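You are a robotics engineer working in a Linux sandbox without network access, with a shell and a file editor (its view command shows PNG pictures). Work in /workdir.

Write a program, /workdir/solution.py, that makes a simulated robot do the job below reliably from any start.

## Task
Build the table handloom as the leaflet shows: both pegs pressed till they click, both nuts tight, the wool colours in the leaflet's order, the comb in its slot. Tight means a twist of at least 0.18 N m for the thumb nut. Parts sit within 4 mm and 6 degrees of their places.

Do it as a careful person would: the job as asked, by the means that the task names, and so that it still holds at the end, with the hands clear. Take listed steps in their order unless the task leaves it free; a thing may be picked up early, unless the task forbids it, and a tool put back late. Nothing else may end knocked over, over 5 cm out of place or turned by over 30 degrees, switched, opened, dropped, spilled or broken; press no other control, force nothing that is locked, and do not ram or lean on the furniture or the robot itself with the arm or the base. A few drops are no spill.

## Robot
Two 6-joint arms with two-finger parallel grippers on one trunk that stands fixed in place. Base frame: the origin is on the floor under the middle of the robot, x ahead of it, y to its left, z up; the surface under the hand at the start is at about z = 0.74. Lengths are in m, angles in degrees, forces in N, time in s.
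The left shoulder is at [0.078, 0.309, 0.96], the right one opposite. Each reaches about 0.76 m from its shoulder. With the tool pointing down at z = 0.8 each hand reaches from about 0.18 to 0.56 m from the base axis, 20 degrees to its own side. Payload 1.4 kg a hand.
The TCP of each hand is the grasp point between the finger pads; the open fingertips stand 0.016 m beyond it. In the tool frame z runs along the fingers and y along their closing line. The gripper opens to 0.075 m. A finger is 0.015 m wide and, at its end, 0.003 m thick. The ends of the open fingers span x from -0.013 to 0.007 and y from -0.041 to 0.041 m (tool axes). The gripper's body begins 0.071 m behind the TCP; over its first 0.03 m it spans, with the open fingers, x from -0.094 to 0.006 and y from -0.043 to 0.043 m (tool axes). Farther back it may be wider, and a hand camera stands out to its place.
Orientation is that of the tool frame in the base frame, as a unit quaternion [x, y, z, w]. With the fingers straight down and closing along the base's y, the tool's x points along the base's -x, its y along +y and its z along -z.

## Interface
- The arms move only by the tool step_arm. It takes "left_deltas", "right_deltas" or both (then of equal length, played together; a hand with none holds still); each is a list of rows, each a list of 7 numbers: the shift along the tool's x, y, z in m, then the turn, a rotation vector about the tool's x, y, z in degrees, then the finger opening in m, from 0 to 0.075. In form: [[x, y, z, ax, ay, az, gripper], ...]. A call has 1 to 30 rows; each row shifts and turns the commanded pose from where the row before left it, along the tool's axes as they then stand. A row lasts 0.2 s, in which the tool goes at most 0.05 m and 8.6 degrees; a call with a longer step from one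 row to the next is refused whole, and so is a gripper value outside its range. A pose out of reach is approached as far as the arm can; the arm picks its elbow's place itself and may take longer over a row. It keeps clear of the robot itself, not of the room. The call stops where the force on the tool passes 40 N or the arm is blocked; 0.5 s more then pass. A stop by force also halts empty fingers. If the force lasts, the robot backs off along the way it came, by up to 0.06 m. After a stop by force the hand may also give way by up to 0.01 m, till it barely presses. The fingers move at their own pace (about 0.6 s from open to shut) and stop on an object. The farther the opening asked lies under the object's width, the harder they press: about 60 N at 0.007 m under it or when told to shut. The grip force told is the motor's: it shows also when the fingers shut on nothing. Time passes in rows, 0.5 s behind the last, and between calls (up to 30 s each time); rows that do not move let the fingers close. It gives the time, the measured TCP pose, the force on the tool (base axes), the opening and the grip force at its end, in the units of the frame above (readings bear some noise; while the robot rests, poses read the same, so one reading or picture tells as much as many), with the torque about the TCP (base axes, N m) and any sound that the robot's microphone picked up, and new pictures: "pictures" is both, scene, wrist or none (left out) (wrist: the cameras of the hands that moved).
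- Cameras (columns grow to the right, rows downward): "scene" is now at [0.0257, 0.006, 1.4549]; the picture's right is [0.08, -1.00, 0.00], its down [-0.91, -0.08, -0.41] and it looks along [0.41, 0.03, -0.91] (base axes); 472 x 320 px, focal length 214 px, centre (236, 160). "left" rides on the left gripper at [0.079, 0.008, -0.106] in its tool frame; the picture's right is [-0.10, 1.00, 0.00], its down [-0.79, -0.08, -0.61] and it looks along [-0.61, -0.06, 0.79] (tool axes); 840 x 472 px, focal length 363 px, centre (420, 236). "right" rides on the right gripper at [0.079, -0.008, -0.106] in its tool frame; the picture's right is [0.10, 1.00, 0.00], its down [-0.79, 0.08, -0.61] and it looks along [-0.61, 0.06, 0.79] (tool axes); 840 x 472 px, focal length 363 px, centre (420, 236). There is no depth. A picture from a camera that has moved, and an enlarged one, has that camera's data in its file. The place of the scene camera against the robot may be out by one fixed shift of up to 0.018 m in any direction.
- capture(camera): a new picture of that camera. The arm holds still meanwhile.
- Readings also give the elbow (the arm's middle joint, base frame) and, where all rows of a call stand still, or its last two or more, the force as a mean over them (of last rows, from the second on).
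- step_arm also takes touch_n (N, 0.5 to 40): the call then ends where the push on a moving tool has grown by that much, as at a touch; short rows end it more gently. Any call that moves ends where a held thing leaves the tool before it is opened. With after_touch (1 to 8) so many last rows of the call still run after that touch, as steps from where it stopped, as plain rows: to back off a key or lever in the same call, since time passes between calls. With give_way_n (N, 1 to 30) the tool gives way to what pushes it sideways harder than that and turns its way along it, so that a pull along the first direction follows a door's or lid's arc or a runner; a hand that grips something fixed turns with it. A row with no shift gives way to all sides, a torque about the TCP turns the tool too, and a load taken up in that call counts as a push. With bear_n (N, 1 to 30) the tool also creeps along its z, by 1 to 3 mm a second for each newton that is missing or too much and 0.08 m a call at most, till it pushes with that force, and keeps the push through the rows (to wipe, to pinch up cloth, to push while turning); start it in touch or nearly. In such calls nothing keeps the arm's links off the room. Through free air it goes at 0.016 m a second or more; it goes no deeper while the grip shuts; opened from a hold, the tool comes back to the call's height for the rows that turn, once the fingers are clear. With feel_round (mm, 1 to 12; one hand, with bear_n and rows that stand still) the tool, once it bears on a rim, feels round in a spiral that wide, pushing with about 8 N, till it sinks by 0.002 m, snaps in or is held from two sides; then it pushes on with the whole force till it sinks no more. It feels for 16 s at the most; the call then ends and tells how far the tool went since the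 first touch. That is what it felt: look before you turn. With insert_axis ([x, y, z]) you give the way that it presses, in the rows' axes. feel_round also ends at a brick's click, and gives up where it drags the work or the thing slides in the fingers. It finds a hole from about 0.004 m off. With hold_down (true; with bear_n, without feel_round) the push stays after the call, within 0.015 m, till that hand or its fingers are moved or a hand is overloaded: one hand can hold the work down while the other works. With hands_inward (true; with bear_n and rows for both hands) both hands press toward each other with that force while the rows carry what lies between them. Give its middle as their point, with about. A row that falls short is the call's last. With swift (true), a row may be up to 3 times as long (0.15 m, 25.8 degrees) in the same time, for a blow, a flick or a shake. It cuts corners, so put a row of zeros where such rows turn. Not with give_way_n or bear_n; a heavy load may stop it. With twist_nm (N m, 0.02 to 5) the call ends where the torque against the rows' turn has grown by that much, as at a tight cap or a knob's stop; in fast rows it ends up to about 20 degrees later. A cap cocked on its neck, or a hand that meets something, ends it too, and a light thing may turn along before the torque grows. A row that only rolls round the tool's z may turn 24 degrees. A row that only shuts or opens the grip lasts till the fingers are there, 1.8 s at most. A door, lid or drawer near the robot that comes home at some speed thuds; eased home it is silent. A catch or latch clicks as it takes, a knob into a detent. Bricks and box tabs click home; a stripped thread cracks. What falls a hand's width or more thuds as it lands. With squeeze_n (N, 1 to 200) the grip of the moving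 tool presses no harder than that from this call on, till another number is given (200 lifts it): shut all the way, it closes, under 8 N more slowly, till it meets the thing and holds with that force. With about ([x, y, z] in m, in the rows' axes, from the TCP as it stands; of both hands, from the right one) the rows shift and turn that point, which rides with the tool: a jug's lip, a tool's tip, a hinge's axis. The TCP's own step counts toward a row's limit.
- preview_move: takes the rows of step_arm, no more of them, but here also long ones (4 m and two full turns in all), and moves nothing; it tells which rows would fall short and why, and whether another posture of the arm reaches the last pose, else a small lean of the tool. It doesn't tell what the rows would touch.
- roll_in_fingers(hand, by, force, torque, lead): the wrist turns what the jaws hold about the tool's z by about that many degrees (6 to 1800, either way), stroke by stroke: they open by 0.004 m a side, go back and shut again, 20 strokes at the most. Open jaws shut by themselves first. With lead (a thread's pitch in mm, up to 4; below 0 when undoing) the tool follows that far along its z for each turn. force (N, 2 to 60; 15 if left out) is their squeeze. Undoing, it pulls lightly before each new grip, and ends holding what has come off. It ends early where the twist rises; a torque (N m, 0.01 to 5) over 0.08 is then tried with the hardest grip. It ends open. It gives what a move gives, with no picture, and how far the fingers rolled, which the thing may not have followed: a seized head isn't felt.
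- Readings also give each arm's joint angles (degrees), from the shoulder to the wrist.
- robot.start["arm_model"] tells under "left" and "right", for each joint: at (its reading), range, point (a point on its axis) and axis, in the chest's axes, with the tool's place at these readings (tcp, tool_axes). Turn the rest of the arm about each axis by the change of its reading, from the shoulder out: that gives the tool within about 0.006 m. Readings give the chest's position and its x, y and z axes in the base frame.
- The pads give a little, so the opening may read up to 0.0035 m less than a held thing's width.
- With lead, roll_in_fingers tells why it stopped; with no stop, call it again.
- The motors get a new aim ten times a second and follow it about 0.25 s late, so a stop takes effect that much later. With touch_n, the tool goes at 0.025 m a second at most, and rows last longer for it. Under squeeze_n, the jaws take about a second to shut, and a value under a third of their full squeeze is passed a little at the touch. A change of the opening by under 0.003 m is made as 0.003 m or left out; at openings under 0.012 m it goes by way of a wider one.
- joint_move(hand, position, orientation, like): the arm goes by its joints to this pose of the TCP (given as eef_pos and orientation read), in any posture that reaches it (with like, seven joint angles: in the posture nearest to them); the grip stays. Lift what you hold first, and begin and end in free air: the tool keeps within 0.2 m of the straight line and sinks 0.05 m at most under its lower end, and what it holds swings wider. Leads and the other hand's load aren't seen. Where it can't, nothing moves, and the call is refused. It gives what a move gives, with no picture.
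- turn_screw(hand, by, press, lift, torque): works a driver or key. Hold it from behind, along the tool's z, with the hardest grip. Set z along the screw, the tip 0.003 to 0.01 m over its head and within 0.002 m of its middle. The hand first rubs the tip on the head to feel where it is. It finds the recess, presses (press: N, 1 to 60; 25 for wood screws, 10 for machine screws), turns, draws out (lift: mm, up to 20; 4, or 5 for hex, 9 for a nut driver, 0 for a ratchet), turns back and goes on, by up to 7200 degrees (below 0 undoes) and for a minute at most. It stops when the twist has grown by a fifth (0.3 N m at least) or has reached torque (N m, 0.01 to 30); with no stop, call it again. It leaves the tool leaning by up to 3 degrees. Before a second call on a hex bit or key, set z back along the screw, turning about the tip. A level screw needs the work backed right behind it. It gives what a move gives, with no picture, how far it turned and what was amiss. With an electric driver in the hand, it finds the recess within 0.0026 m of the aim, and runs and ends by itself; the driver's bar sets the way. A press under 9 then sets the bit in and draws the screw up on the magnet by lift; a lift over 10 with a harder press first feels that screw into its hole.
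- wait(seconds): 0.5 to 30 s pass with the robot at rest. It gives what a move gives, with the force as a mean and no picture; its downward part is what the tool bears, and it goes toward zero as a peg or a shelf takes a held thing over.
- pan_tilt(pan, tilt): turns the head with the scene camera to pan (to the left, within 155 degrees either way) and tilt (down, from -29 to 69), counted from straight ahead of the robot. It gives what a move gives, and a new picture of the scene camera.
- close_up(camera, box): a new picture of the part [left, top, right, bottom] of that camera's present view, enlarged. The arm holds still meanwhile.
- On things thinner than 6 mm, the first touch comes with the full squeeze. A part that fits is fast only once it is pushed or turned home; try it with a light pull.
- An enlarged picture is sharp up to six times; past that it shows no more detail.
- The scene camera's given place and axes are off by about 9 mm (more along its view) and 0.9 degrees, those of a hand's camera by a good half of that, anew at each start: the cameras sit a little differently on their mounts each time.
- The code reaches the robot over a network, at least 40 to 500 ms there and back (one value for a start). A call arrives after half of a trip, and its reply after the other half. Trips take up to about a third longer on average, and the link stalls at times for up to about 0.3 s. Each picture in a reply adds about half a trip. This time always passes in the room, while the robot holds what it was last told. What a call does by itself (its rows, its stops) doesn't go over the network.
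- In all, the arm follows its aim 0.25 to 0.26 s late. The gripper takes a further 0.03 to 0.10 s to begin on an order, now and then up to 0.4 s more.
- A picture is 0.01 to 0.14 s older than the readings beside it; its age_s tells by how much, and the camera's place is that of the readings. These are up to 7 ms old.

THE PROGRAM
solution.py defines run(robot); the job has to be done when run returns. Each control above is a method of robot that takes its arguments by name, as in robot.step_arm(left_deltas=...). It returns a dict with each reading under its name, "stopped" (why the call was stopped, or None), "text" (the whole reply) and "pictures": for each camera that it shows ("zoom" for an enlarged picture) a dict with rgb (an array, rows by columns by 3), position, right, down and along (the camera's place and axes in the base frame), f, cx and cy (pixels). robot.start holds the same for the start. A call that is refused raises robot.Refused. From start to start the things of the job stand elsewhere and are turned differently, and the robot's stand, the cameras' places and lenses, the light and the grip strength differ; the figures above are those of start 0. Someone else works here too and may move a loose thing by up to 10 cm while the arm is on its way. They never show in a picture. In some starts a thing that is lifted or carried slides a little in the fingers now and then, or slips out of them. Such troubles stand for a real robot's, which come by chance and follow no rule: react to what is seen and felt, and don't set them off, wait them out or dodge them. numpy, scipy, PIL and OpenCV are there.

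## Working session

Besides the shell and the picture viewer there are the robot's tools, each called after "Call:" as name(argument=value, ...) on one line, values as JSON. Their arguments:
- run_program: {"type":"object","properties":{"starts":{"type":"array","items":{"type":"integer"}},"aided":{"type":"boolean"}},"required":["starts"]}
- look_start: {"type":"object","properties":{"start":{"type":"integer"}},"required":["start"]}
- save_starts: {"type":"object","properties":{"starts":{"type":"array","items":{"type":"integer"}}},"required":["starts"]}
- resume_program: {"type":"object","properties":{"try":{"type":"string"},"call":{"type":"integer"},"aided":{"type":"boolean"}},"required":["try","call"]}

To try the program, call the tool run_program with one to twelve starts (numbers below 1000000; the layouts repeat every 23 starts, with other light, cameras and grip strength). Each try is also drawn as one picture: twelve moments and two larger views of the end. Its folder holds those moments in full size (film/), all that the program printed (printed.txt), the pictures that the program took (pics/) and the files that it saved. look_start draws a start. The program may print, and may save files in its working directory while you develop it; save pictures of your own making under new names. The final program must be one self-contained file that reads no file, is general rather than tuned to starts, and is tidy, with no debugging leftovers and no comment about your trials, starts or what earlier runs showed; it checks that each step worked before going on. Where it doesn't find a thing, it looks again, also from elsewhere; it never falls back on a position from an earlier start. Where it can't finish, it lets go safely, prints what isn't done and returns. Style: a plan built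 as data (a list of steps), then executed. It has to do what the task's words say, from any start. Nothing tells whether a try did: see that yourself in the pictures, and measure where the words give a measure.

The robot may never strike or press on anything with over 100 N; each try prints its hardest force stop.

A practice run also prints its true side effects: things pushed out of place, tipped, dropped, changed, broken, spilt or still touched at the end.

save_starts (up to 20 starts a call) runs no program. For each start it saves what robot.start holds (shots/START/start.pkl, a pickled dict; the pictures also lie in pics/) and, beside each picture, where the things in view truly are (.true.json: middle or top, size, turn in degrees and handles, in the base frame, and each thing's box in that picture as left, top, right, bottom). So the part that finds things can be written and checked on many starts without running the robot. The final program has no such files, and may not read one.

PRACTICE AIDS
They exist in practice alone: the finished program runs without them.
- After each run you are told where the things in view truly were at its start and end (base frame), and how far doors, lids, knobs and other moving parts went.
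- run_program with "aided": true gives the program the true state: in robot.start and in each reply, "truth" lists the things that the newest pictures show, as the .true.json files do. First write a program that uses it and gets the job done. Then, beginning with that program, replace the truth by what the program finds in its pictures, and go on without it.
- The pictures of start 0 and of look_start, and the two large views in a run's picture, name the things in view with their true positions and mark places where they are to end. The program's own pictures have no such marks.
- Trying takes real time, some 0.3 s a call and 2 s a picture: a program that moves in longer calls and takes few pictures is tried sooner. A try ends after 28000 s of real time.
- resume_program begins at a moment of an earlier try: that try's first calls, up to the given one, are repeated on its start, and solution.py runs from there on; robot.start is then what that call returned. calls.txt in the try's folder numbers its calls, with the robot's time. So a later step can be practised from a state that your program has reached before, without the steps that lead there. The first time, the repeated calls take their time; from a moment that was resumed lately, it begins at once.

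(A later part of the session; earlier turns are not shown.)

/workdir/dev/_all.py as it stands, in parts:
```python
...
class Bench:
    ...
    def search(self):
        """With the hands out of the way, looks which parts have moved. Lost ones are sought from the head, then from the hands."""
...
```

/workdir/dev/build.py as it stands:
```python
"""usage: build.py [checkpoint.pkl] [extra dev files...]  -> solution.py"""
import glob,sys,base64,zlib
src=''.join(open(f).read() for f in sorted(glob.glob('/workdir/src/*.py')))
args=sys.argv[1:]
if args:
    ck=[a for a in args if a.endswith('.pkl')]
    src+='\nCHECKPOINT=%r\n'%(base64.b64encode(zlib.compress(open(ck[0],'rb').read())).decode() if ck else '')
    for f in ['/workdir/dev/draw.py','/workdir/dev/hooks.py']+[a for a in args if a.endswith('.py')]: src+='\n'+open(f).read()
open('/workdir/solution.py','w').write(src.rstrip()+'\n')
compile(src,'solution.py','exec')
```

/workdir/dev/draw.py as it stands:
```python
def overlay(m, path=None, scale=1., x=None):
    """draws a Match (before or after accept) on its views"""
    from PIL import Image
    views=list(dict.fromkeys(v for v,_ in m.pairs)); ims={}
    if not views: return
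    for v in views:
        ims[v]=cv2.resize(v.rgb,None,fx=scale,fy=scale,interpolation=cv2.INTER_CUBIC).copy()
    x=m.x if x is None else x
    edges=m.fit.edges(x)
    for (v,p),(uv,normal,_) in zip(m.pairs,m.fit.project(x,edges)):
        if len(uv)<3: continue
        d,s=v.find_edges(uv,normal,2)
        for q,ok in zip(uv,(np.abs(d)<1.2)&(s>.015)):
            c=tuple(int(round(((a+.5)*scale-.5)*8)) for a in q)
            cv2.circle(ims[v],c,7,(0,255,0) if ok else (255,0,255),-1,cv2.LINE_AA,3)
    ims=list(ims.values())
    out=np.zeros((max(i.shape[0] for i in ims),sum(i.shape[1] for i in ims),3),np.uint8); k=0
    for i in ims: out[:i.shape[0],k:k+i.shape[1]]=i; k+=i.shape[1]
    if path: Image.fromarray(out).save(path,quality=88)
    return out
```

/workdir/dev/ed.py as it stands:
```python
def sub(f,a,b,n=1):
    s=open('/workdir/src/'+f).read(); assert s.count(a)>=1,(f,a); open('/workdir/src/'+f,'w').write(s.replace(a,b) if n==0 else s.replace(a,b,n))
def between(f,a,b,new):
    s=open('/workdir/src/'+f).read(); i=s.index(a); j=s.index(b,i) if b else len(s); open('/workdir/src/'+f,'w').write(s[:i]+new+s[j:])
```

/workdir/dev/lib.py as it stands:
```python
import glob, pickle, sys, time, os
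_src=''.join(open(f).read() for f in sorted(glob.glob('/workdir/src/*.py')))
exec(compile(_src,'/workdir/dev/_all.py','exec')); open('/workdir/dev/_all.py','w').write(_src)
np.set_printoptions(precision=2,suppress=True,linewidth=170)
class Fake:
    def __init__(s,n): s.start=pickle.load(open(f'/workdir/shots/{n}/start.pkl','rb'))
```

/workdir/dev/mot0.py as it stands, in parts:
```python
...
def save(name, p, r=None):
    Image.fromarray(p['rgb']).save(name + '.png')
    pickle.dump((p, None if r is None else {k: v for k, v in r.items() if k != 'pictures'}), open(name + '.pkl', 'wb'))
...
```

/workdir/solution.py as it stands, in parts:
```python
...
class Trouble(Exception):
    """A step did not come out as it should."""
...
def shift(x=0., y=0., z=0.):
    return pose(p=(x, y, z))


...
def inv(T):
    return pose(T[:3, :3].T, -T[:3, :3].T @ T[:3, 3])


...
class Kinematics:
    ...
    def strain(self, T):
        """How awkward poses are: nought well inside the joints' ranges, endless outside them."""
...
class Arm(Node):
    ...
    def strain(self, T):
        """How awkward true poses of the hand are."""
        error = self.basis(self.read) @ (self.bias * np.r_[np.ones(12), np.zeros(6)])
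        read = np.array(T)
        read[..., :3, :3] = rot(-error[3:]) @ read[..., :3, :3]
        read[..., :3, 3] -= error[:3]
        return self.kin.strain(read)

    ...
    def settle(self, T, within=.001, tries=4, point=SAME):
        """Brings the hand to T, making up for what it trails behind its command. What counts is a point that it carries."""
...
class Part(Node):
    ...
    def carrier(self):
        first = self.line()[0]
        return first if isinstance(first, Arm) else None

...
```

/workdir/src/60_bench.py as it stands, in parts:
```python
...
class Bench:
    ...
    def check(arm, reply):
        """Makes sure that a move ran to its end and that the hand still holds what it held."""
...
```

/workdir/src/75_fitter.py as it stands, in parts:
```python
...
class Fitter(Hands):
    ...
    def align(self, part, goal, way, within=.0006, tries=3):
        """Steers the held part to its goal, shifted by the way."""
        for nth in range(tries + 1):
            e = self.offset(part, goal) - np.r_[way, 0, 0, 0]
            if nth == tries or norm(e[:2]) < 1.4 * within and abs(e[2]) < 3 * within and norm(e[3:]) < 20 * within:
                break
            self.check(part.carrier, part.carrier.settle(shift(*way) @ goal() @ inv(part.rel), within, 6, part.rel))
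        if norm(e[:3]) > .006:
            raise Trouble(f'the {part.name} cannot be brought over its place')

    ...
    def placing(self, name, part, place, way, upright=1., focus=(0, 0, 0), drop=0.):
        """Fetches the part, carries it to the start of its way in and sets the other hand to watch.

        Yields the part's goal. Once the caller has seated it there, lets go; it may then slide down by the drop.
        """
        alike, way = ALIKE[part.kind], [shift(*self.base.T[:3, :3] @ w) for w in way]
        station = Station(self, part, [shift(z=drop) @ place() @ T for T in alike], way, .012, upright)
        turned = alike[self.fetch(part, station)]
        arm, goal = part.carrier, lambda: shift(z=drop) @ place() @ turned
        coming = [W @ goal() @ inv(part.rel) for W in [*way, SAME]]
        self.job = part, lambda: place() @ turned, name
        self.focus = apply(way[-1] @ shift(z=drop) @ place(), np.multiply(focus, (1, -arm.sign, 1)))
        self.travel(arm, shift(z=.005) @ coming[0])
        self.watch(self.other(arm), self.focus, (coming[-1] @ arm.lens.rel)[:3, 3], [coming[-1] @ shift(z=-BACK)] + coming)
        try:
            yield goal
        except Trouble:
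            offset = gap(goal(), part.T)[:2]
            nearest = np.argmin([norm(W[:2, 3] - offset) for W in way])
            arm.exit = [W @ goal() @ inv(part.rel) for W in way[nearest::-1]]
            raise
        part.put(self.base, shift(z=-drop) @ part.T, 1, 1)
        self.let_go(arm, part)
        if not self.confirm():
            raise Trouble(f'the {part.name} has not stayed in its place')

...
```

```bash
cd /workdir && python - <<'E'
exec(open('/workdir/dev/ed.py').read())
sub('75_fitter.py',"""            self.check(part.carrier, part.carrier.settle(shift(*way) @ goal() @ inv(part.rel), within, 6, part.rel))
""","""            hand = shift(*way) @ goal() @ inv(part.rel)
            if np.isinf(part.carrier.strain(hand)):
                raise Trouble(f'the {part.name} sits askew in the fingers')
            self.check(part.carrier, part.carrier.settle(hand, within, 6, part.rel))
""")
sub('75_fitter.py',"""            arm.exit = [W @ goal() @ inv(part.rel) for W in way[nearest::-1]]
""","""            arm.exit = [T for T in (W @ goal() @ inv(part.rel) for W in way[nearest::-1]) if np.isfinite(arm.strain(T))]
""")
E
python dev/build.py && python -m pyflakes solution.py; wc solution.py; cat src/60_bench.py
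```

```text
  2394  15281 120186 solution.py
# ---------------------------------------------------------------- the bench

class Obstacles:
    """What an arm has to keep clear of."""

    def __init__(self, entries):
        self.entries = entries
        self.middles = np.array([apply(T, shape.middle) for shape, T in entries])
        self.radii = np.array([shape.radius for shape, _ in entries])

    def clearance(self, bodies, enough=.03, least=-1.):
        """How far the bodies are from all of them, told only between the least and what is enough."""
        room = enough
        for shape, T in bodies:
            apart = np.linalg.norm(self.middles - apply(T, shape.middle), axis=1) - self.radii - shape.radius
            for i in np.flatnonzero(apart < room):
                room = min(room, clearance(shape, T, *self.entries[i]))
                if room < least:
                    return room
        return room


class Route:
    """A search for a way by the joints: trees of free moves grow from both of its ends till they meet."""

    WEIGHTS = np.array([3, 3, 2.5, 1.3, 1.3, .8])

    def __init__(self, arm, goal, room, rng):
        self.kin, self.room, self.rng = arm.kin, room, rng
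        self.margin, self.grace, self.barred = 0., 0., []
        self.poses = np.array([arm.T, goal])
        self.ends = self.kin.angles(np.array([arm.read, arm.reading_for(goal)]))
        self.rooms = np.array([room(T) for T in self.poses])
        self.offsets = [gap(self.kin.chain(q)[0], T) for q, T in zip(np.nan_to_num(self.ends), self.poses)]

    def apart(self, a, b):
        return np.linalg.norm((np.asarray(a) - b) * self.WEIGHTS, axis=-1)

    def hand(self, q):
        shares = self.apart(self.ends[::-1], q) + 1e-9
        return nudge(self.kin.chain(q)[0], shares @ self.offsets / shares.sum())

    def steps(self, a, b):
        return np.linspace(a, b, int(self.apart(a, b) / .12) + 2)[1:]

    def clear(self, q):
        """Whether the arm has the margin of room at these angles. Near a tight end less will do, for the length of the grace."""
        if any(self.apart(q, bar) < min(.6, .7 * self.apart(self.ends, bar).min()) for bar in self.barred):
            return False
        T = self.hand(q)
        away = np.maximum(np.linalg.norm(self.poses[:, :3, 3] - T[:3, 3], axis=1) - self.grace, 0)
        needed = min(self.margin, *(self.rooms - .002 + .12 * away))
        return self.room(T, needed) >= needed

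    def free(self, a, b):
        return all(self.clear(q) for q in self.rng.permutation(self.steps(a, b)))

    def grow(self, tree, target, most):
        """Extends the nearest branch toward the target by that many steps at most, and returns it."""
        branch = tree[np.argmin(self.apart([branch[-1] for branch in tree], target))]
        for q in itertools.takewhile(self.clear, self.steps(branch[-1], target)[:most]):
            branch = branch + [q]
            tree.append(branch)
        return branch

    def target(self):
        """Angles somewhere beside the straight way, rather above it."""
        share, scatter = np.clip(self.rng.uniform(-.3, 1.3), 0, 1), self.rng.uniform(.02, .16)
        while True:
            T = self.kin.chain(self.ends[0] + share * (self.ends[1] - self.ends[0]))[0]
            T = nudge(T, scatter * self.rng.normal((-.3, 0, .6, 0, 0, 0), (1, 1, 1, 3, 3, 3)))
            if np.isfinite(self.kin.strain(T)):
                return self.kin.angles(T)
            share, scatter = self.rng.uniform(), self.rng.uniform(.02, .3)

    def shorten(self, way):
        for _ in range(40):
            i, j = np.sort(self.rng.integers(len(way), size=2))
            if self.apart(way[i:j], way[i + 1:j + 1]).sum() > self.apart(way[i], way[j]) + .05 and self.free(way[i], way[j]):
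                way = np.vstack([way[:i + 1], self.steps(way[i], way[j]), way[j + 1:]])
        return way

    def find(self, margin, grace):
        self.margin, self.grace, trees = margin, grace, [[[q]] for q in self.ends]
        if np.isnan(self.ends).any():
            return [self.poses[1]]
        if self.free(*self.ends):
            return [self.hand(q) for q in self.steps(*self.ends)]
        for nth in range(500):
            one = self.grow(trees[nth % 2], self.target(), 5)
            two = self.grow(trees[1 - nth % 2], one[-1], None)
            if self.apart(one[-1], two[-1]) < 1e-6:
                way = np.array(one[:-1] + two[::-1])[::-1 if nth % 2 else 1]
                return [self.hand(q) for q in self.shorten(way)[1:]]
        return None


class Bench:
    """The robot with its picture of the work: it looks, and it moves the hands clear of things."""

    TRUNK = (Shape().box((-.2, .08), (-.07, .07), (.5, 1.6), False).box((-.2, .155), (-.45, .45), (.5, .9), False)
             .box((0, .12), (.24, .36), (.9, 1), False).box((0, .12), (-.36, -.24), (.9, 1), False))
    LEAFLET = Shape().solid(corners((.70, .9), (-.36, .2), (TABLE,)) + corners((.76, .9), (-.36, .2), (1.1,)), False)

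    def __init__(self, robot, kit):
        self.robot, self.rng = robot, np.random.default_rng(0)
        self.arms = [Arm(robot, side) for side in ('left', 'right')]
        self.parts = [Part(*entry) for entry in kit]
        self.base = self.parts[0]
        self.head = self.survey = None
        self.edge = 0.   # how far ahead the table begins
        self.furniture = [(self.TRUNK, SAME), (self.LEAFLET, SAME)]

    def other(self, arm):
        return self.arms[arm is self.arms[0]]

    @property
    def known(self):
        return [part for part in self.parts if all(node.rel is not None for node in part.line())]

    @property
    def lost(self):
        return [part for part in self.parts if part.rel is None]

    # Looking

    def screens(self, lens):
        """What may stand between a camera and a part."""
        out = [(part, part.shape, SAME, .0005 if part.fitted else .001) for part in self.known]
        for arm in self.arms:
            own = lens.parent is arm
            out.append((arm, arm.gripper(camera=not own), SAME, .0008 if own else .003))
            out += [(arm, shape, inv(arm.T) @ T, 0) for shape, T in arm.limbs(arm.T)[:2 if own else 4]]
        return out

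    def match(self, views, wanted=()):
        """Fits all known parts to the views; wanted ones that fit poorly are sought a little farther off."""
        pairs = [(view, part) for view in views for part in self.known if view.lens.shows(view, part)]
        match = Match(pairs, self.screens)
        for part in wanted:
            (count, share), rel = match.share(part), part.rel
            if match.doubts(part) and match.seek(part):
                second = Match(pairs, self.screens)
                if second.share(part)[1] > share + .05 and np.prod(second.share(part)) > .9 * count * share:
                    match = second
                else:
                    part.rel = rel
        return match

    def look(self, views, *wanted, least=.5):
        """Fits what the views show. If the fit is sound and the wanted parts are among it, it is taken over and returned."""
        match = self.match(views, wanted)
        if match.merit > least and all(match.sees(part) for part in wanted):
            return match.accept()
        return None

    def take_stock(self):
        """Finds the parts on the table. They set the head's camera right, as they all lie level."""
        for arm in self.arms:
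            self.travel(arm, arm.home)
        self.head = Lens(self.robot, 'scene', self.robot.pan_tilt(pan=0, tilt=58)['pictures']['scene'])
        self.survey = Survey(self.head)
        for part in self.parts:
            part.lose()
        for part in self.parts:
            self.survey.find(part, self.known, self.screens)
        if self.base not in self.known:
            raise Trouble('the base is not to be seen')
        self.head.root = spread(5, .4)
        for part in self.known:
            part.put(None, part.T, (20, 20, .5), (.3, .3, 2), part.middle)
        Match([(self.survey.view, part) for part in self.known], None, (6, 4, 3, 2, 2, 2)).accept()
        for part in self.known:
            part.lay(part.T)
            part.sources = [part.foot]
        self.head.root = Node.root
        self.edge = self.survey.near_edge(self.base.middle[1])
        beside = min(part.middle[1] for part in self.known) - .09
        self.furniture[2:] = [(Shape().box((.3, .75), (beside - .3, beside), (TABLE, TABLE + .06), False), SAME)]

    def watch(self, arm, focus, eye, coming=()):
        """Sets the hand where its camera sees the focus from another side than that eye, clear of the other hand's poses to come."""
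        other = self.other(arm)
        coming = list(coming) or [other.T]
        poses = [hand_pose(yaw, pitch, focus) @ shift(x, 0, -z) for yaw in range(-180, 180, 15) for pitch in range(-20, 80, 10)
                 for x, z in ((0, .08), (-.03, .11), (0, .14), (0, .2), (.02, .26))]
        x, y, z = apply(inv(arm.T), focus)
        staying = [arm.T] * int(.05 < z < .27 and -.03 < x < .02 and abs(y) < .06)
        poses = np.array(staying + poses)
        eyes = (poses @ arm.lens.rel)[:, :3, 3]
        sights, distances = unit(eyes - focus), np.linalg.norm(eyes - focus, axis=1)
        costs = arm.strain(poses) + (sights @ unit(eye - focus)) ** 2 + 3 * (sights[:, 2] - .45) ** 2 + 3 * distances
        costs += .04 * np.nan_to_num(np.linalg.norm((arm.kin.angles(poses) - arm.kin.angles(arm.read)) * Route.WEIGHTS, axis=1))
        costs[:len(staying)] -= .3
        bodies = [body for T in coming for body in self.bodies(other, T, min(other.width + .02, .075))]
        obstacles, cloud = Obstacles(self.fixtures() + bodies), focus + np.array(corners((-.012, .012), (-.012, .012), (0, .015)))
        screens = self.fixtures() + [(other.gripper(), coming[-1])] + other.limbs(coming[-1])
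        found = []
        for i in np.argsort(costs):
            if costs[i] >= min([9] + [cost + .2 for cost, _ in found]):
                break
            if self.room(arm, poses[i], obstacles, .02) >= .02:
                hidden = np.zeros(len(cloud), bool)
                for shape, T in screens + arm.limbs(poses[i])[:2]:
                    hidden |= shape.hides(apply(inv(T), cloud), apply(inv(T), eyes[i]), -.001)
                found.append((costs[i] + 2 * hidden.mean(), i))
        for _, i in sorted(found)[:3]:
            path = self.route(arm, poses[i])
            if path:
                return self.check(arm, arm.follow(path))
        self.travel(arm, arm.home)

    def suits(self, part, T, tilt, views, whole):
        """Fits a lost part to the views, near that pose and within about that tilt of it: the merit and the pose."""
        pairs = [(view, part) for view in views]
        part.lay(T, 4 + tilt / 3, 6 + tilt / 3, tilt)
        part.leeway = part.root
        match = Match(pairs, self.screens, wide=False)
        if tilt > 10 and match.seek(part):
            match = Match(pairs, self.screens, wide=False)
        T = match.poses(match.x)[part]
        part.lose()
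        shares = [share for view, (count, share) in zip(views, match.quality)
                  if count > .45 * len(part.shape.outline((inv(T) @ view.lens.T)[:3, 3])[0])]
        free = self.on_table(part, T) and all(clearance(part.shape, T, other.shape, other.T) > -.005 for other in self.known)
        return np.mean(shares) - .004 * tilt if shares and free and not whole.belies(part, T) else 0, T

    def examine(self, part, poses):
        """Looks from near by whether the part lies in one of these poses, level or leaning, and notes the one that suits best."""
        part.lay(poses[0])
        focus = part.middle
        arm = self.arms[int(focus[1] < 0)]
        self.watch(arm, focus + UP * .01, self.head.T[:3, 3])
        views = [arm.lens.view(part.points, .06), self.head.view(part.points, .03)]
        part.lose()
        whole = Survey(arm.lens, arm.lens.view())
        self.look([whole.view, views[1]])
        for tilts in ((.4, 6, 16), (.4, 6)):
            merit, T = max((self.suits(part, T, tilt, views, whole) for T in poses for tilt in tilts), key=lambda fit: fit[0])
            poses = [T] + [nudge(T, np.r_[0, 0, 0, np.pi * axis], apply(T, part.shape.middle)) for axis in T[:3, :3].T]
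        if merit > .8:
            part.lay(T, 3, 3, 1.5)

    def on_table(self, part, T):
        return self.edge < apply(T, part.shape.middle)[0] < self.LEAFLET.skin[:, 0].min()

    def find(self, survey):
        """Examines the likeliest places that the survey shows for the lost parts, which may lie any way or lean on something."""
        leads = [(part, sum((way[:3] for way in survey.guesses(part, self.known, self.screens, leaning)), []))
                 for leaning in (False, True) for part in self.lost]
        for part, guesses in leads:
            poses = [T for merit, T, _ in sorted(guesses, key=lambda guess: -guess[0]) if merit > .3 and self.on_table(part, T)]
            for _ in range(3):
                if poses and part in self.lost:
                    near = [norm(apply(T, part.shape.middle) - apply(poses[0], part.shape.middle)) < .05 for T in poses]
                    self.examine(part, list(itertools.compress(poses, near))[:8])
                    poses = [T for T, tried in zip(poses, near) if not tried]

    def search(self):
        """With the hands out of the way, looks which parts have moved. Lost ones are sought from the head, then from the hands."""
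        for arm in self.arms:
            self.travel(arm, arm.home)
        self.survey = Survey(self.head)
        match = self.match([self.survey.view])
        loose = [part for part in self.known if not part.fitted and part is not self.base]
        if match.misses(self.base, .55):
            if not self.survey.find(self.base, []):
                raise Trouble('the base is not to be seen')
            match = self.match([self.survey.view]).accept()
        for part in loose:
            if match.misses(part, .55):
                part.lose()
        self.find(self.survey)
        middle = np.minimum(self.base.middle, (.4, np.inf, TABLE))
        for (x, y, pitch), arm in itertools.product(((.08, .2, 10), (-.03, .21, 0), (.03, .4, 5)), self.arms):
            lookout = hand_pose(0, pitch, middle + (x, y * arm.sign, .2))
            if self.lost and arm.strain(lookout) < np.inf:
                arm.opening = .075
                self.travel(arm, lookout)
                view = arm.lens.view()
                self.look([view])
                self.find(Survey(arm.lens, view))
                self.travel(arm, arm.home)

    def know_hand(self, arm):
        """Finds where the hand's camera sits from how it sees the fingers, then how far the hand is off its readings."""
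        own = [part.middle for part in self.known if part.middle[1] * arm.sign > self.base.middle[1] * arm.sign + .15]
        y = np.mean(own, 0)[1] if own else .3 * arm.sign
        self.travel(arm, hand_pose(0, 10, (.4, y, .88)))
        view, fingers = arm.lens.view(), Part('fingers', shape=finger_outline(arm.width))
        fingers.put(arm, arm.T, 0, 0)
        match = Match([(view, fingers)])
        if match.merit < .75:
            raise Trouble(f'the {arm.side} camera does not make out its fingers')
        match.accept()
        arm.lens.root = Node.root
        self.look([view], least=.7)
        x, y, _ = self.base.middle
        for z in (.87, .91, .95):
            self.travel(arm, hand_pose(-25 * arm.sign, 25, (min(x - .1, .46), y + .07 * arm.sign, z)))
            if self.look([arm.lens.view()], self.base, least=.7):
                return
        raise Missing(self.base)

    # Moving about

    def fixtures(self, *spared):
        """Shapes and poses of all that stands still."""
        return [(part.shape, part.T) for part in self.known if part not in spared and not part.carrier] + self.furniture

    @staticmethod
    def bodies(arm, T, width=None):
        """Shapes and poses of the hand at T, what it holds and its arm."""
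        return [(arm.gripper(width), T)] + ([(arm.held.shape, T @ arm.held.rel)] if arm.held else []) + arm.limbs(T)[1:]

    def obstacles(self, arm):
        other = self.other(arm)
        return Obstacles(self.fixtures() + self.bodies(other, other.T) + other.limbs(other.T)[:1])

    def room(self, arm, T, obstacles, least=-1.):
        """How much room the arm has at T on its way. What it holds has to stay over the table."""
        bodies = self.bodies(arm, T)
        height = min(apply(U, shape.skin)[:, 2].min() for shape, U in bodies) - TABLE - .02
        over_table = apply(T @ arm.held.rel, arm.held.shape.middle)[0] - self.edge - .03 if arm.held else np.inf
        own = [clearance(*bodies[0], *upper_arm) + .012 for upper_arm in arm.limbs(T)[:1]]
        return min(height, over_table, *own, obstacles.clearance(bodies, least=least))

    def route(self, arm, goal):
        """Poses on a free way to the goal that the robot says it can go, or None if there is none."""
        obstacles = self.obstacles(arm)
        route = Route(arm, goal, lambda T, least=-1.: self.room(arm, T, obstacles, least), self.rng)
        for _ in range(4):
            path = route.find(.022, 0) or route.find(.02, .05) or route.find(.012, .1)
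            barred = arm.barred(path) if path else []
            if not barred:
                return path
            route.barred += list(arm.kin.angles(barred))
        return None

    def travel(self, arm, goal):
        if norm(gap(arm.T, goal) * (1, 1, 1, .2, .2, .2)) < .01:
            return
        other = self.other(arm)
        idle = not (other.held or other.grasped) and norm(gap(other.T, other.home)[:3]) > .05
        crowded = idle and Obstacles(self.bodies(other, other.T)).clearance(self.bodies(arm, goal)) < .03
        path = None if crowded else self.route(arm, goal)
        if path is None and idle:
            other.follow(self.route(other, other.home) or [other.T])
            path = self.route(arm, goal)
        if path is None:
            raise Trouble(f'the {arm.side} hand has no free way')
        self.check(arm, arm.follow(path))

    @staticmethod
    def check(arm, reply):
        """Makes sure that a move ran to its end and that the hand still holds what it held."""
        if arm.held and not arm.holding:
            raise Missing(arm.held)
        if reply['stopped']:
            raise Trouble(f'the {arm.side} arm was stopped: {reply["stopped"]}')
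python3.13: No module named pyflakes
```

```bash
cd /workdir && timeout 500 python dev/dry.py 0 2>&1 | tail -8; python dev/build.py; grep -nE 'CHECKPOINT|open\(|truth|print\(' solution.py
```

```text
0 61s bas:l10 r19 375,17 | upr:l9 r58 @50 w31 | upr:l29 <r 3s 63> <r 3s 43> r74 @10 w31 | peg:r0 @0 w37 | peg:r0 <r 3s 41> @0 w37 | rod:r10 @45 w25 | rod:r10 @45 w25 | rod:r20 @20 w22 | rai:l20 @19 w22 | nut:l39 @39 w22 | nut:10/96 | nut:l9 @9 w25 | nut:9/96 | bob:r39 @40 w25 | bob:r39 @39 w25 | bob:r40 @40 w26 | bob:r39 @40 w26 | bob:r30 @30 w25 | bob:r29 @30 w26 | com:l9 <r 3s 61> r72 @0 w37(12s)
2392:            print(f'Stopped: {trouble}. Not done:', *(' '.join(map(str, rest)) + ';' for rest in PLAN[nth:]))
2394:    print('The loom is built.')
```

Call:
run_program(starts=[12,13,14,15,16,17], aided=false)

```text
start 12: the program ran to its end; ended at 2301 s after 1488 calls; force stops 0; side effects: none; picture: runs/051_start12/film.png
truly, at the start (base frame, m): loom base middle [0.547, 0.066, 0.767], turned -75.0 degrees; warp beam middle [0.506, -0.177, 0.757], turned -4.0 degrees; red heddle rod middle [0.503, -0.224, 0.754], turned -4.0 degrees; warp beam middle [0.499, -0.27, 0.757], turned -4.0 degrees; loom upright middle [0.539, 0.462, 0.754], turned -88.0 degrees; loom upright middle [0.536, 0.373, 0.754], turned -88.0 degrees; bobbin rail middle [0.496, 0.279, 0.766], turned -2.0 degrees; red wool bobbin middle [0.6, -0.332, 0.764], turned -94.0 degrees; blue wool bobbin middle [0.44, -0.32, 0.764], turned -94.0 degrees; cream wool bobbin middle [0.516, -0.386, 0.764], turned -94.0 degrees; green wool bobbin middle [0.595, -0.392, 0.764], turned -94.0 degrees; yellow wool bobbin middle [0.436, -0.38, 0.764], turned -94.0 degrees;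 black wool bobbin middle [0.52, -0.326, 0.764], turned -94.0 degrees; small beating comb middle [0.369, 0.374, 0.755], turned 178.0 degrees; warping peg middle [0.361, -0.314, 0.77], turned -94.0 degrees; thumb nut middle [0.359, 0.478, 0.755], turned -92.0 degrees
truly, at the end (base frame, m): loom base middle [0.375, 0.022, 0.767], turned -91.0 degrees; warp beam middle [0.382, 0.022, 0.801], turned 89.0 degrees; red heddle rod middle [0.384, 0.021, 0.845], turned 89.0 degrees; warp beam middle [0.384, 0.022, 0.889], turned 89.0 degrees; loom upright middle [0.394, -0.088, 0.843], turned -91.0 degrees; loom upright middle [0.399, 0.131, 0.843], turned -92.0 degrees; bobbin rail middle [0.41, 0.021, 0.932], turned -91.0 degrees; red wool bobbin middle [0.412, 0.088, 0.944], turned -23.0 degrees; blue wool bobbin middle [0.411, 0.062, 0.944], turned -51.0 degrees; cream wool bobbin middle [0.41, 0.034, 0.944], turned 20.0 degrees; green wool bobbin middle [0.409, 0.007, 0.944], turned -22.0 degrees; yellow wool bobbin middle [0.409, -0.019, 0.944], turned 84.0 degrees; black wool bobbin middle [0.409, -0.047, 0.944], turned 68.0 degrees; small beating comb middle [0.313, 0.023, 0.789], turned -92.0 degrees; warping peg middle [0.317, 0.108, 0.8], turned -19.0 degrees; thumb nut middle [0.412, 0.131, 0.935], turned -176.0 degrees
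The loom is built.

start 13: the program ran to its end; ended at 1983 s after 1403 calls; force stops 0; side effects: none; picture: runs/051_start13/film.png
truly, at the start (base frame, m): loom base middle [0.631, -0.08, 0.767], turned -99.0 degrees; warp beam middle [0.508, -0.317, 0.757], turned 7.0 degrees; red heddle rod middle [0.513, -0.363, 0.754], turned 7.0 degrees; warp beam middle [0.519, -0.409, 0.757], turned 7.0 degrees; loom upright middle [0.565, 0.337, 0.754], turned -87.0 degrees; loom upright middle [0.564, 0.249, 0.754], turned -87.0 degrees; bobbin rail middle [0.527, 0.153, 0.766], turned -1.0 degrees; red wool bobbin middle [0.629, -0.45, 0.764], turned -83.0 degrees; blue wool bobbin middle [0.471, -0.469, 0.764], turned -83.0 degrees; cream wool bobbin middle [0.557, -0.52, 0.764], turned -83.0 degrees; green wool bobbin middle [0.637, -0.51, 0.764], turned -83.0 degrees; yellow wool bobbin middle [0.478, -0.529, 0.764], turned -83.0 degrees; black wool bobbin middle [0.55, -0.46, 0.764], turned -83.0 degrees; small beating comb middle [0.398, 0.245, 0.755], turned 179.0 degrees; warping peg middle [0.391, -0.478, 0.77], turned -83.0 degrees; thumb nut middle [0.384, 0.348, 0.755], turned -91.0 degrees
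truly, at the end (base frame, m): loom base middle [0.402, -0.04, 0.767], turned -91.0 degrees; warp beam middle [0.41, -0.041, 0.801], turned 90.0 degrees; red heddle rod middle [0.41, -0.041, 0.845], turned 90.0 degrees; warp beam middle [0.409, -0.041, 0.889], turned 90.0 degrees; loom upright middle [0.422, -0.15, 0.843], turned -91.0 degrees; loom upright middle [0.424, 0.069, 0.843], turned -91.0 degrees; bobbin rail middle [0.436, -0.041, 0.932], turned -91.0 degrees; red wool bobbin middle [0.436, 0.026, 0.944], turned 7.0 degrees; blue wool bobbin middle [0.436, -0.001, 0.944], turned 82.0 degrees; cream wool bobbin middle [0.436, -0.027, 0.944], turned 54.0 degrees; green wool bobbin middle [0.436, -0.055, 0.944], turned 21.0 degrees; yellow wool bobbin middle [0.435, -0.082, 0.944], turned -23.0 degrees; black wool bobbin middle [0.435, -0.109, 0.944], turned 9.0 degrees; small beating comb middle [0.34, -0.04, 0.789], turned -91.0 degrees; warping peg middle [0.343, 0.045, 0.8], turned -7.0 degrees; thumb nut middle [0.435, -0.15, 0.935], turned -132.0 degrees
The loom is built.

start 14: the program ran to its end; ended at 2115 s after 1374 calls; force stops 0; side effects: none; picture: runs/051_start14/film.png
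truly, at the start (base frame, m): loom base middle [0.55, 0.074, 0.767], turned -79.0 degrees; warp beam middle [0.484, -0.154, 0.757], turned 0.0 degrees; red heddle rod middle [0.484, -0.2, 0.754], turned 0.0 degrees; warp beam middle [0.485, -0.247, 0.757], turned 0.0 degrees; loom upright middle [0.531, 0.471, 0.754], turned -90.0 degrees; loom upright middle [0.526, 0.383, 0.754], turned -90.0 degrees; bobbin rail middle [0.484, 0.289, 0.766], turned -4.0 degrees; red wool bobbin middle [0.59, -0.3, 0.764], turned -90.0 degrees; blue wool bobbin middle [0.43, -0.301, 0.764], turned -90.0 degrees; cream wool bobbin middle [0.511, -0.361, 0.764], turned -90.0 degrees; green wool bobbin middle [0.591, -0.36, 0.764], turned -90.0 degrees; yellow wool bobbin middle [0.431, -0.361, 0.764], turned -90.0 degrees; black wool bobbin middle [0.51, -0.3, 0.764], turned -90.0 degrees; small beating comb middle [0.36, 0.387, 0.755], turned 176.0 degrees; warping peg middle [0.35, -0.302, 0.77], turned -90.0 degrees; thumb nut middle [0.351, 0.491, 0.755], turned -94.0 degrees
truly, at the end (base frame, m): loom base middle [0.369, 0.031, 0.767], turned -92.0 degrees; warp beam middle [0.376, 0.031, 0.801], turned 88.0 degrees; red heddle rod middle [0.376, 0.03, 0.845], turned 88.0 degrees; warp beam middle [0.377, 0.029, 0.889], turned 88.0 degrees; loom upright middle [0.387, -0.08, 0.843], turned -92.0 degrees; loom upright middle [0.394, 0.14, 0.843], turned -93.0 degrees; bobbin rail middle [0.404, 0.029, 0.932], turned -92.0 degrees; red wool bobbin middle [0.407, 0.096, 0.944], turned 14.0 degrees; blue wool bobbin middle [0.405, 0.069, 0.944], turned 43.0 degrees; cream wool bobbin middle [0.404, 0.043, 0.944], turned 20.0 degrees; green wool bobbin middle [0.403,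 0.016, 0.944], turned 23.0 degrees; yellow wool bobbin middle [0.402, -0.012, 0.944], turned 43.0 degrees; black wool bobbin middle [0.402, -0.039, 0.944], turned 43.0 degrees; small beating comb middle [0.307, 0.032, 0.789], turned -93.0 degrees; warping peg middle [0.312, 0.118, 0.8], turned -1.0 degrees; thumb nut middle [0.407, 0.139, 0.935], turned 175.0 degrees
The loom is built.

start 15: the program ran to its end; ended at 1939 s after 1377 calls; force stops 0; side effects: none; picture: runs/051_start15/film.png
truly, at the start (base frame, m): loom base middle [0.641, 0.067, 0.767], turned -87.0 degrees; warp beam middle [0.535, -0.159, 0.757], turned 5.0 degrees; red heddle rod middle [0.539, -0.206, 0.754], turned 5.0 degrees; warp beam middle [0.543, -0.252, 0.757], turned 5.0 degrees; loom upright middle [0.592, 0.465, 0.754], turned -87.0 degrees; loom upright middle [0.59, 0.377, 0.754], turned -87.0 degrees; bobbin rail middle [0.552, 0.281, 0.766], turned -1.0 degrees; red wool bobbin middle [0.652, -0.298, 0.764], turned -85.0 degrees; blue wool bobbin middle [0.492, -0.31, 0.764], turned -85.0 degrees; cream wool bobbin middle [0.577, -0.364, 0.764], turned -85.0 degrees; yellow wool bobbin middle [0.497, -0.371, 0.764], turned -85.0 degrees; black wool bobbin middle [0.572, -0.304, 0.764], turned -85.0 degrees; small beating comb middle [0.424, 0.375, 0.755], turned 179.0 degrees; warping peg middle [0.413, -0.317, 0.77], turned -85.0 degrees; thumb nut middle [0.411, 0.478, 0.755], turned -91.0 degrees; warping peg middle [0.417, -0.377, 0.77], turned -85.0 degrees
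truly, at the end (base frame, m): loom base middle [0.414, 0.023, 0.767], turned -91.0 degrees; warp beam middle [0.422, 0.024, 0.801], turned 90.0 degrees; red heddle rod middle [0.422, 0.022, 0.845], turned 90.0 degrees; warp beam middle [0.423, 0.023, 0.889], turned 90.0 degrees; loom upright middle [0.435, -0.086, 0.843], turned -91.0 degrees; loom upright middle [0.437, 0.133, 0.843], turned -91.0 degrees; bobbin rail middle [0.45, 0.023, 0.932], turned -90.0 degrees; red wool bobbin middle [0.45, 0.091, 0.944], turned -23.0 degrees; blue wool bobbin middle [0.449, 0.064, 0.944], turned -10.0 degrees; cream wool bobbin middle [0.449, 0.037, 0.944], turned -10.0 degrees; green wool bobbin middle [0.449, 0.009, 0.944], turned 20.0 degrees; yellow wool bobbin middle [0.449, -0.017, 0.944], turned 33.0 degrees; black wool bobbin middle [0.449, -0.044, 0.944], turned 50.0 degrees; small beating comb middle [0.352, 0.023, 0.789], turned -91.0 degrees; warping peg middle [0.355, 0.109, 0.801], turned 5.0 degrees; thumb nut middle [0.448, -0.087, 0.935], turned -149.0 degrees
The loom is built.

start 16: the program ran to its end; ended at 2481 s after 1392 calls; force stops 0; side effects: none; picture: runs/051_start16/film.png
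truly, at the start (base frame, m): loom base middle [0.572, -0.034, 0.767], turned -92.0 degrees; warp beam middle [0.463, -0.275, 0.757], turned 6.0 degrees; red heddle rod middle [0.469, -0.322, 0.754], turned 6.0 degrees; warp beam middle [0.474, -0.368, 0.757], turned 6.0 degrees; loom upright middle [0.518, 0.365, 0.754], turned -80.0 degrees; loom upright middle [0.527, 0.277, 0.754], turned -80.0 degrees; bobbin rail middle [0.5, 0.177, 0.766], turned 6.0 degrees; red wool bobbin middle [0.584, -0.41, 0.764], turned -84.0 degrees; blue wool bobbin middle [0.425, -0.428, 0.764], turned -84.0 degrees; yellow wool bobbin middle [0.432, -0.488, 0.764], turned -84.0 degrees; black wool bobbin middle [0.505, -0.419, 0.764], turned -84.0 degrees; small beating comb middle [0.362, 0.255, 0.755], turned -174.0 degrees; warping peg middle [0.346, -0.437, 0.77], turned -84.0 degrees; thumb nut middle [0.337, 0.356, 0.755], turned -84.0 degrees; warping peg middle [0.353, -0.497, 0.77], turned -84.0 degrees; thumb nut middle [0.387, 0.361, 0.755], turned -84.0 degrees
truly, at the end (base frame, m): loom base middle [0.36, -0.031, 0.767], turned -88.0 degrees; warp beam middle [0.367, -0.029, 0.801], turned 92.0 degrees; red heddle rod middle [0.368, -0.03, 0.845], turned 92.0 degrees; warp beam middle [0.368, -0.029, 0.889], turned 92.0 degrees; loom upright middle [0.385, -0.139, 0.843], turned -88.0 degrees; loom upright middle [0.377, 0.08, 0.843], turned -88.0 degrees; bobbin rail middle [0.394, -0.029, 0.932], turned -88.0 degrees; red wool bobbin middle [0.391, 0.038, 0.944], turned 10.0 degrees; blue wool bobbin middle [0.393, 0.011, 0.944], turned 38.0 degrees; cream wool bobbin middle [0.394, -0.016, 0.944], turned 54.0 degrees; green wool bobbin middle [0.395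, -0.043, 0.944], turned 55.0 degrees; yellow wool bobbin middle [0.396, -0.07, 0.944], turned 24.0 degrees; black wool bobbin middle [0.397, -0.097, 0.944], turned 55.0 degrees; small beating comb middle [0.297, -0.034, 0.789], turned -88.0 degrees; warping peg middle [0.296, 0.052, 0.8], turned -6.0 degrees; thumb nut middle [0.399, -0.139, 0.935], turned -142.0 degrees
The loom is built.

start 17: the program ran to its end; ended at 1887 s after 1454 calls; force stops 0; side effects: none; picture: runs/051_start17/film.png
truly, at the start (base frame, m): loom base middle [0.581, 0.04, 0.767], turned -94.0 degrees; warp beam middle [0.456, -0.154, 0.757], turned -1.0 degrees; red heddle rod middle [0.455, -0.2, 0.754], turned -1.0 degrees; warp beam middle [0.454, -0.247, 0.757], turned -1.0 degrees; loom upright middle [0.558, 0.467, 0.754], turned -91.0 degrees; loom upright middle [0.55, 0.379, 0.754], turned -91.0 degrees; bobbin rail middle [0.506, 0.286, 0.766], turned -5.0 degrees; red wool bobbin middle [0.558, -0.303, 0.764], turned -91.0 degrees; blue wool bobbin middle [0.398, -0.299, 0.764], turned -91.0 degrees; cream wool bobbin middle [0.476, -0.362, 0.764], turned -91.0 degrees; yellow wool bobbin middle [0.396, -0.36, 0.764], turned -91.0 degrees; black wool bobbin middle [0.478, -0.301, 0.764], turned -91.0 degrees; small beating comb middle [0.384, 0.388, 0.755], turned 175.0 degrees; warping peg middle [0.318, -0.297, 0.77], turned -91.0 degrees; thumb nut middle [0.378, 0.491, 0.755], turned -95.0 degrees; warping peg middle [0.316, -0.358, 0.77], turned -91.0 degrees
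truly, at the end (base frame, m): loom base middle [0.377, 0.036, 0.767], turned -89.0 degrees; warp beam middle [0.384, 0.036, 0.801], turned 91.0 degrees; red heddle rod middle [0.384, 0.036, 0.845], turned 91.0 degrees; warp beam middle [0.384, 0.035, 0.889], turned 90.0 degrees; loom upright middle [0.399, -0.074, 0.843], turned -89.0 degrees; loom upright middle [0.397, 0.146, 0.843], turned -90.0 degrees; bobbin rail middle [0.412, 0.035, 0.932], turned -90.0 degrees; red wool bobbin middle [0.412, 0.103, 0.944], turned -24.0 degrees; blue wool bobbin middle [0.411, 0.076, 0.944], turned 68.0 degrees; cream wool bobbin middle [0.412, 0.049, 0.944], turned 68.0 degrees; green wool bobbin middle [0.412, 0.022, 0.944], turned 55.0 degrees; yellow wool bobbin middle [0.412, -0.005, 0.944], turned 44.0 degrees; black wool bobbin middle [0.413, -0.032, 0.944], turned 44.0 degrees; small beating comb middle [0.315, 0.035, 0.789], turned -90.0 degrees; warping peg middle [0.316, 0.12, 0.8], turned 0.0 degrees; thumb nut middle [0.41, 0.146, 0.935], turned 132.0 degrees
The loom is built.
```

View /workdir/runs/051_start12/film.png

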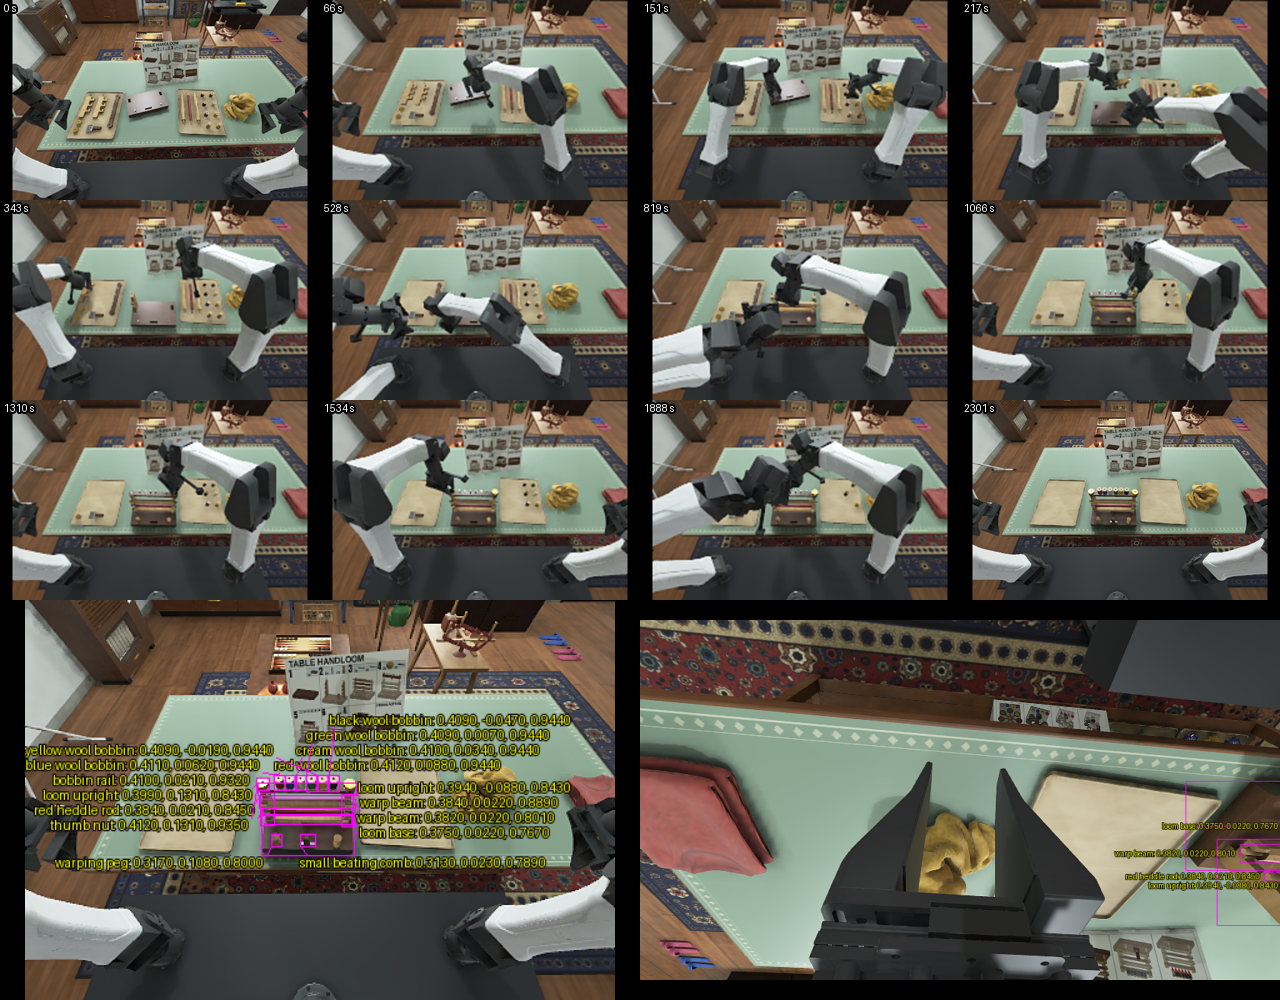

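```bash
cd /workdir; ls runs/051_start12 runs/051_start12/film; ls runs/051_start12/pics | head -6; ls runs/051_start12/pics | tail -6; head -5 runs/051_start12/calls.txt | cut -c1-300; for s in 12 13 14 15 16 17; do echo == $s; grep -ciE 'thud' runs/051_start$s/calls.txt; grep -ciE 'click|snap' runs/051_start$s/calls.txt; done
```

```text
runs/051_start12:
calls.txt
film
film.png
pics
printed.txt
solution.py

runs/051_start12/film:
00_0s.png
01_66s.png
02_151s.png
03_217s.png
04_343s.png
05_528s.png
06_819s.png
07_1066s.png
08_1310s.png
09_1534s.png
10_1888s.png
11_2301s.png
000_left.json
000_left.png
000_right.json
000_right.png
000_scene.json
000_scene.png
985_zoom.json
985_zoom.png
998_left.json
998_left.png
999_zoom.json
999_zoom.png
1 1.1 s preview_move
2 4.5 s step_arm
3 4.8 s preview_move
4 6.7 s step_arm
5 8.0 s pan_tilt
== 12
0
0
== 13
0
0
== 14
0
0
== 15
0
0
== 16
0
0
== 17
0
0
```

```bash
cd /workdir && cat > dev/ends.py <<'E'
import sys,glob,json,re,numpy as np
from PIL import Image,ImageDraw
runs=sys.argv[1:]
W,H=520,400
out=Image.new('RGB',(W*3,H*((len(runs)+2)//3)))
for i,r in enumerate(runs):
    fs=sorted(glob.glob(f'runs/{r}/pics/*.png'),key=lambda f:int(re.search(r'/(\d+)_',f[f.rindex('/'):])[1]))
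    im=Image.open(fs[-1]).convert('RGB'); s=min(W/im.width,H/im.height); im=im.resize((int(im.width*s),int(im.height*s)),Image.LANCZOS)
    ImageDraw.Draw(im).text((4,4),r,fill='yellow'); out.paste(im,(i%3*W,i//3*H))
    print(r,len(fs),fs[-1])
out.save('tmp_ends.png')
E
python dev/ends.py 051_start1{2,3,4,5,6,7}; cat runs/051_start12/pics/999_zoom.json; for s in 12 13 14 15 16 17; do awk '{print $4}' runs/051_start$s/calls.txt | sort | uniq -c | tr '\n' ' '; echo; done
```

```text
051_start12 625 runs/051_start12/pics/1552_zoom.png
051_start13 566 runs/051_start13/pics/1469_zoom.png
051_start14 566 runs/051_start14/pics/1439_zoom.png
051_start15 556 runs/051_start15/pics/1441_zoom.png
051_start16 557 runs/051_start16/pics/1461_zoom.png
051_start17 596 runs/051_start17/pics/1517_zoom.png
{"position": [0.0392, -0.0001, 1.4659], "right": [-0.001, -1.0, 0.0], "down": [-0.8477, 0.0009, -0.5305], "along": [0.5305, -0.0005, -0.8477], "f": 1190.5, "cx": 514.7, "cy": 243.9, "age_s": 0.019}    214 capture     407 close_up       1 pan_tilt      85 preview_move     781 step_arm 
    198 capture     364 close_up       1 pan_tilt      82 preview_move     758 step_arm 
    202 capture     360 close_up       1 pan_tilt      82 preview_move     729 step_arm 
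    198 capture     354 close_up       1 pan_tilt      84 preview_move     740 step_arm 
    194 capture     359 close_up       1 pan_tilt      84 preview_move     754 step_arm 
    210 capture     382 close_up       1 pan_tilt      82 preview_move     779 step_arm 
```

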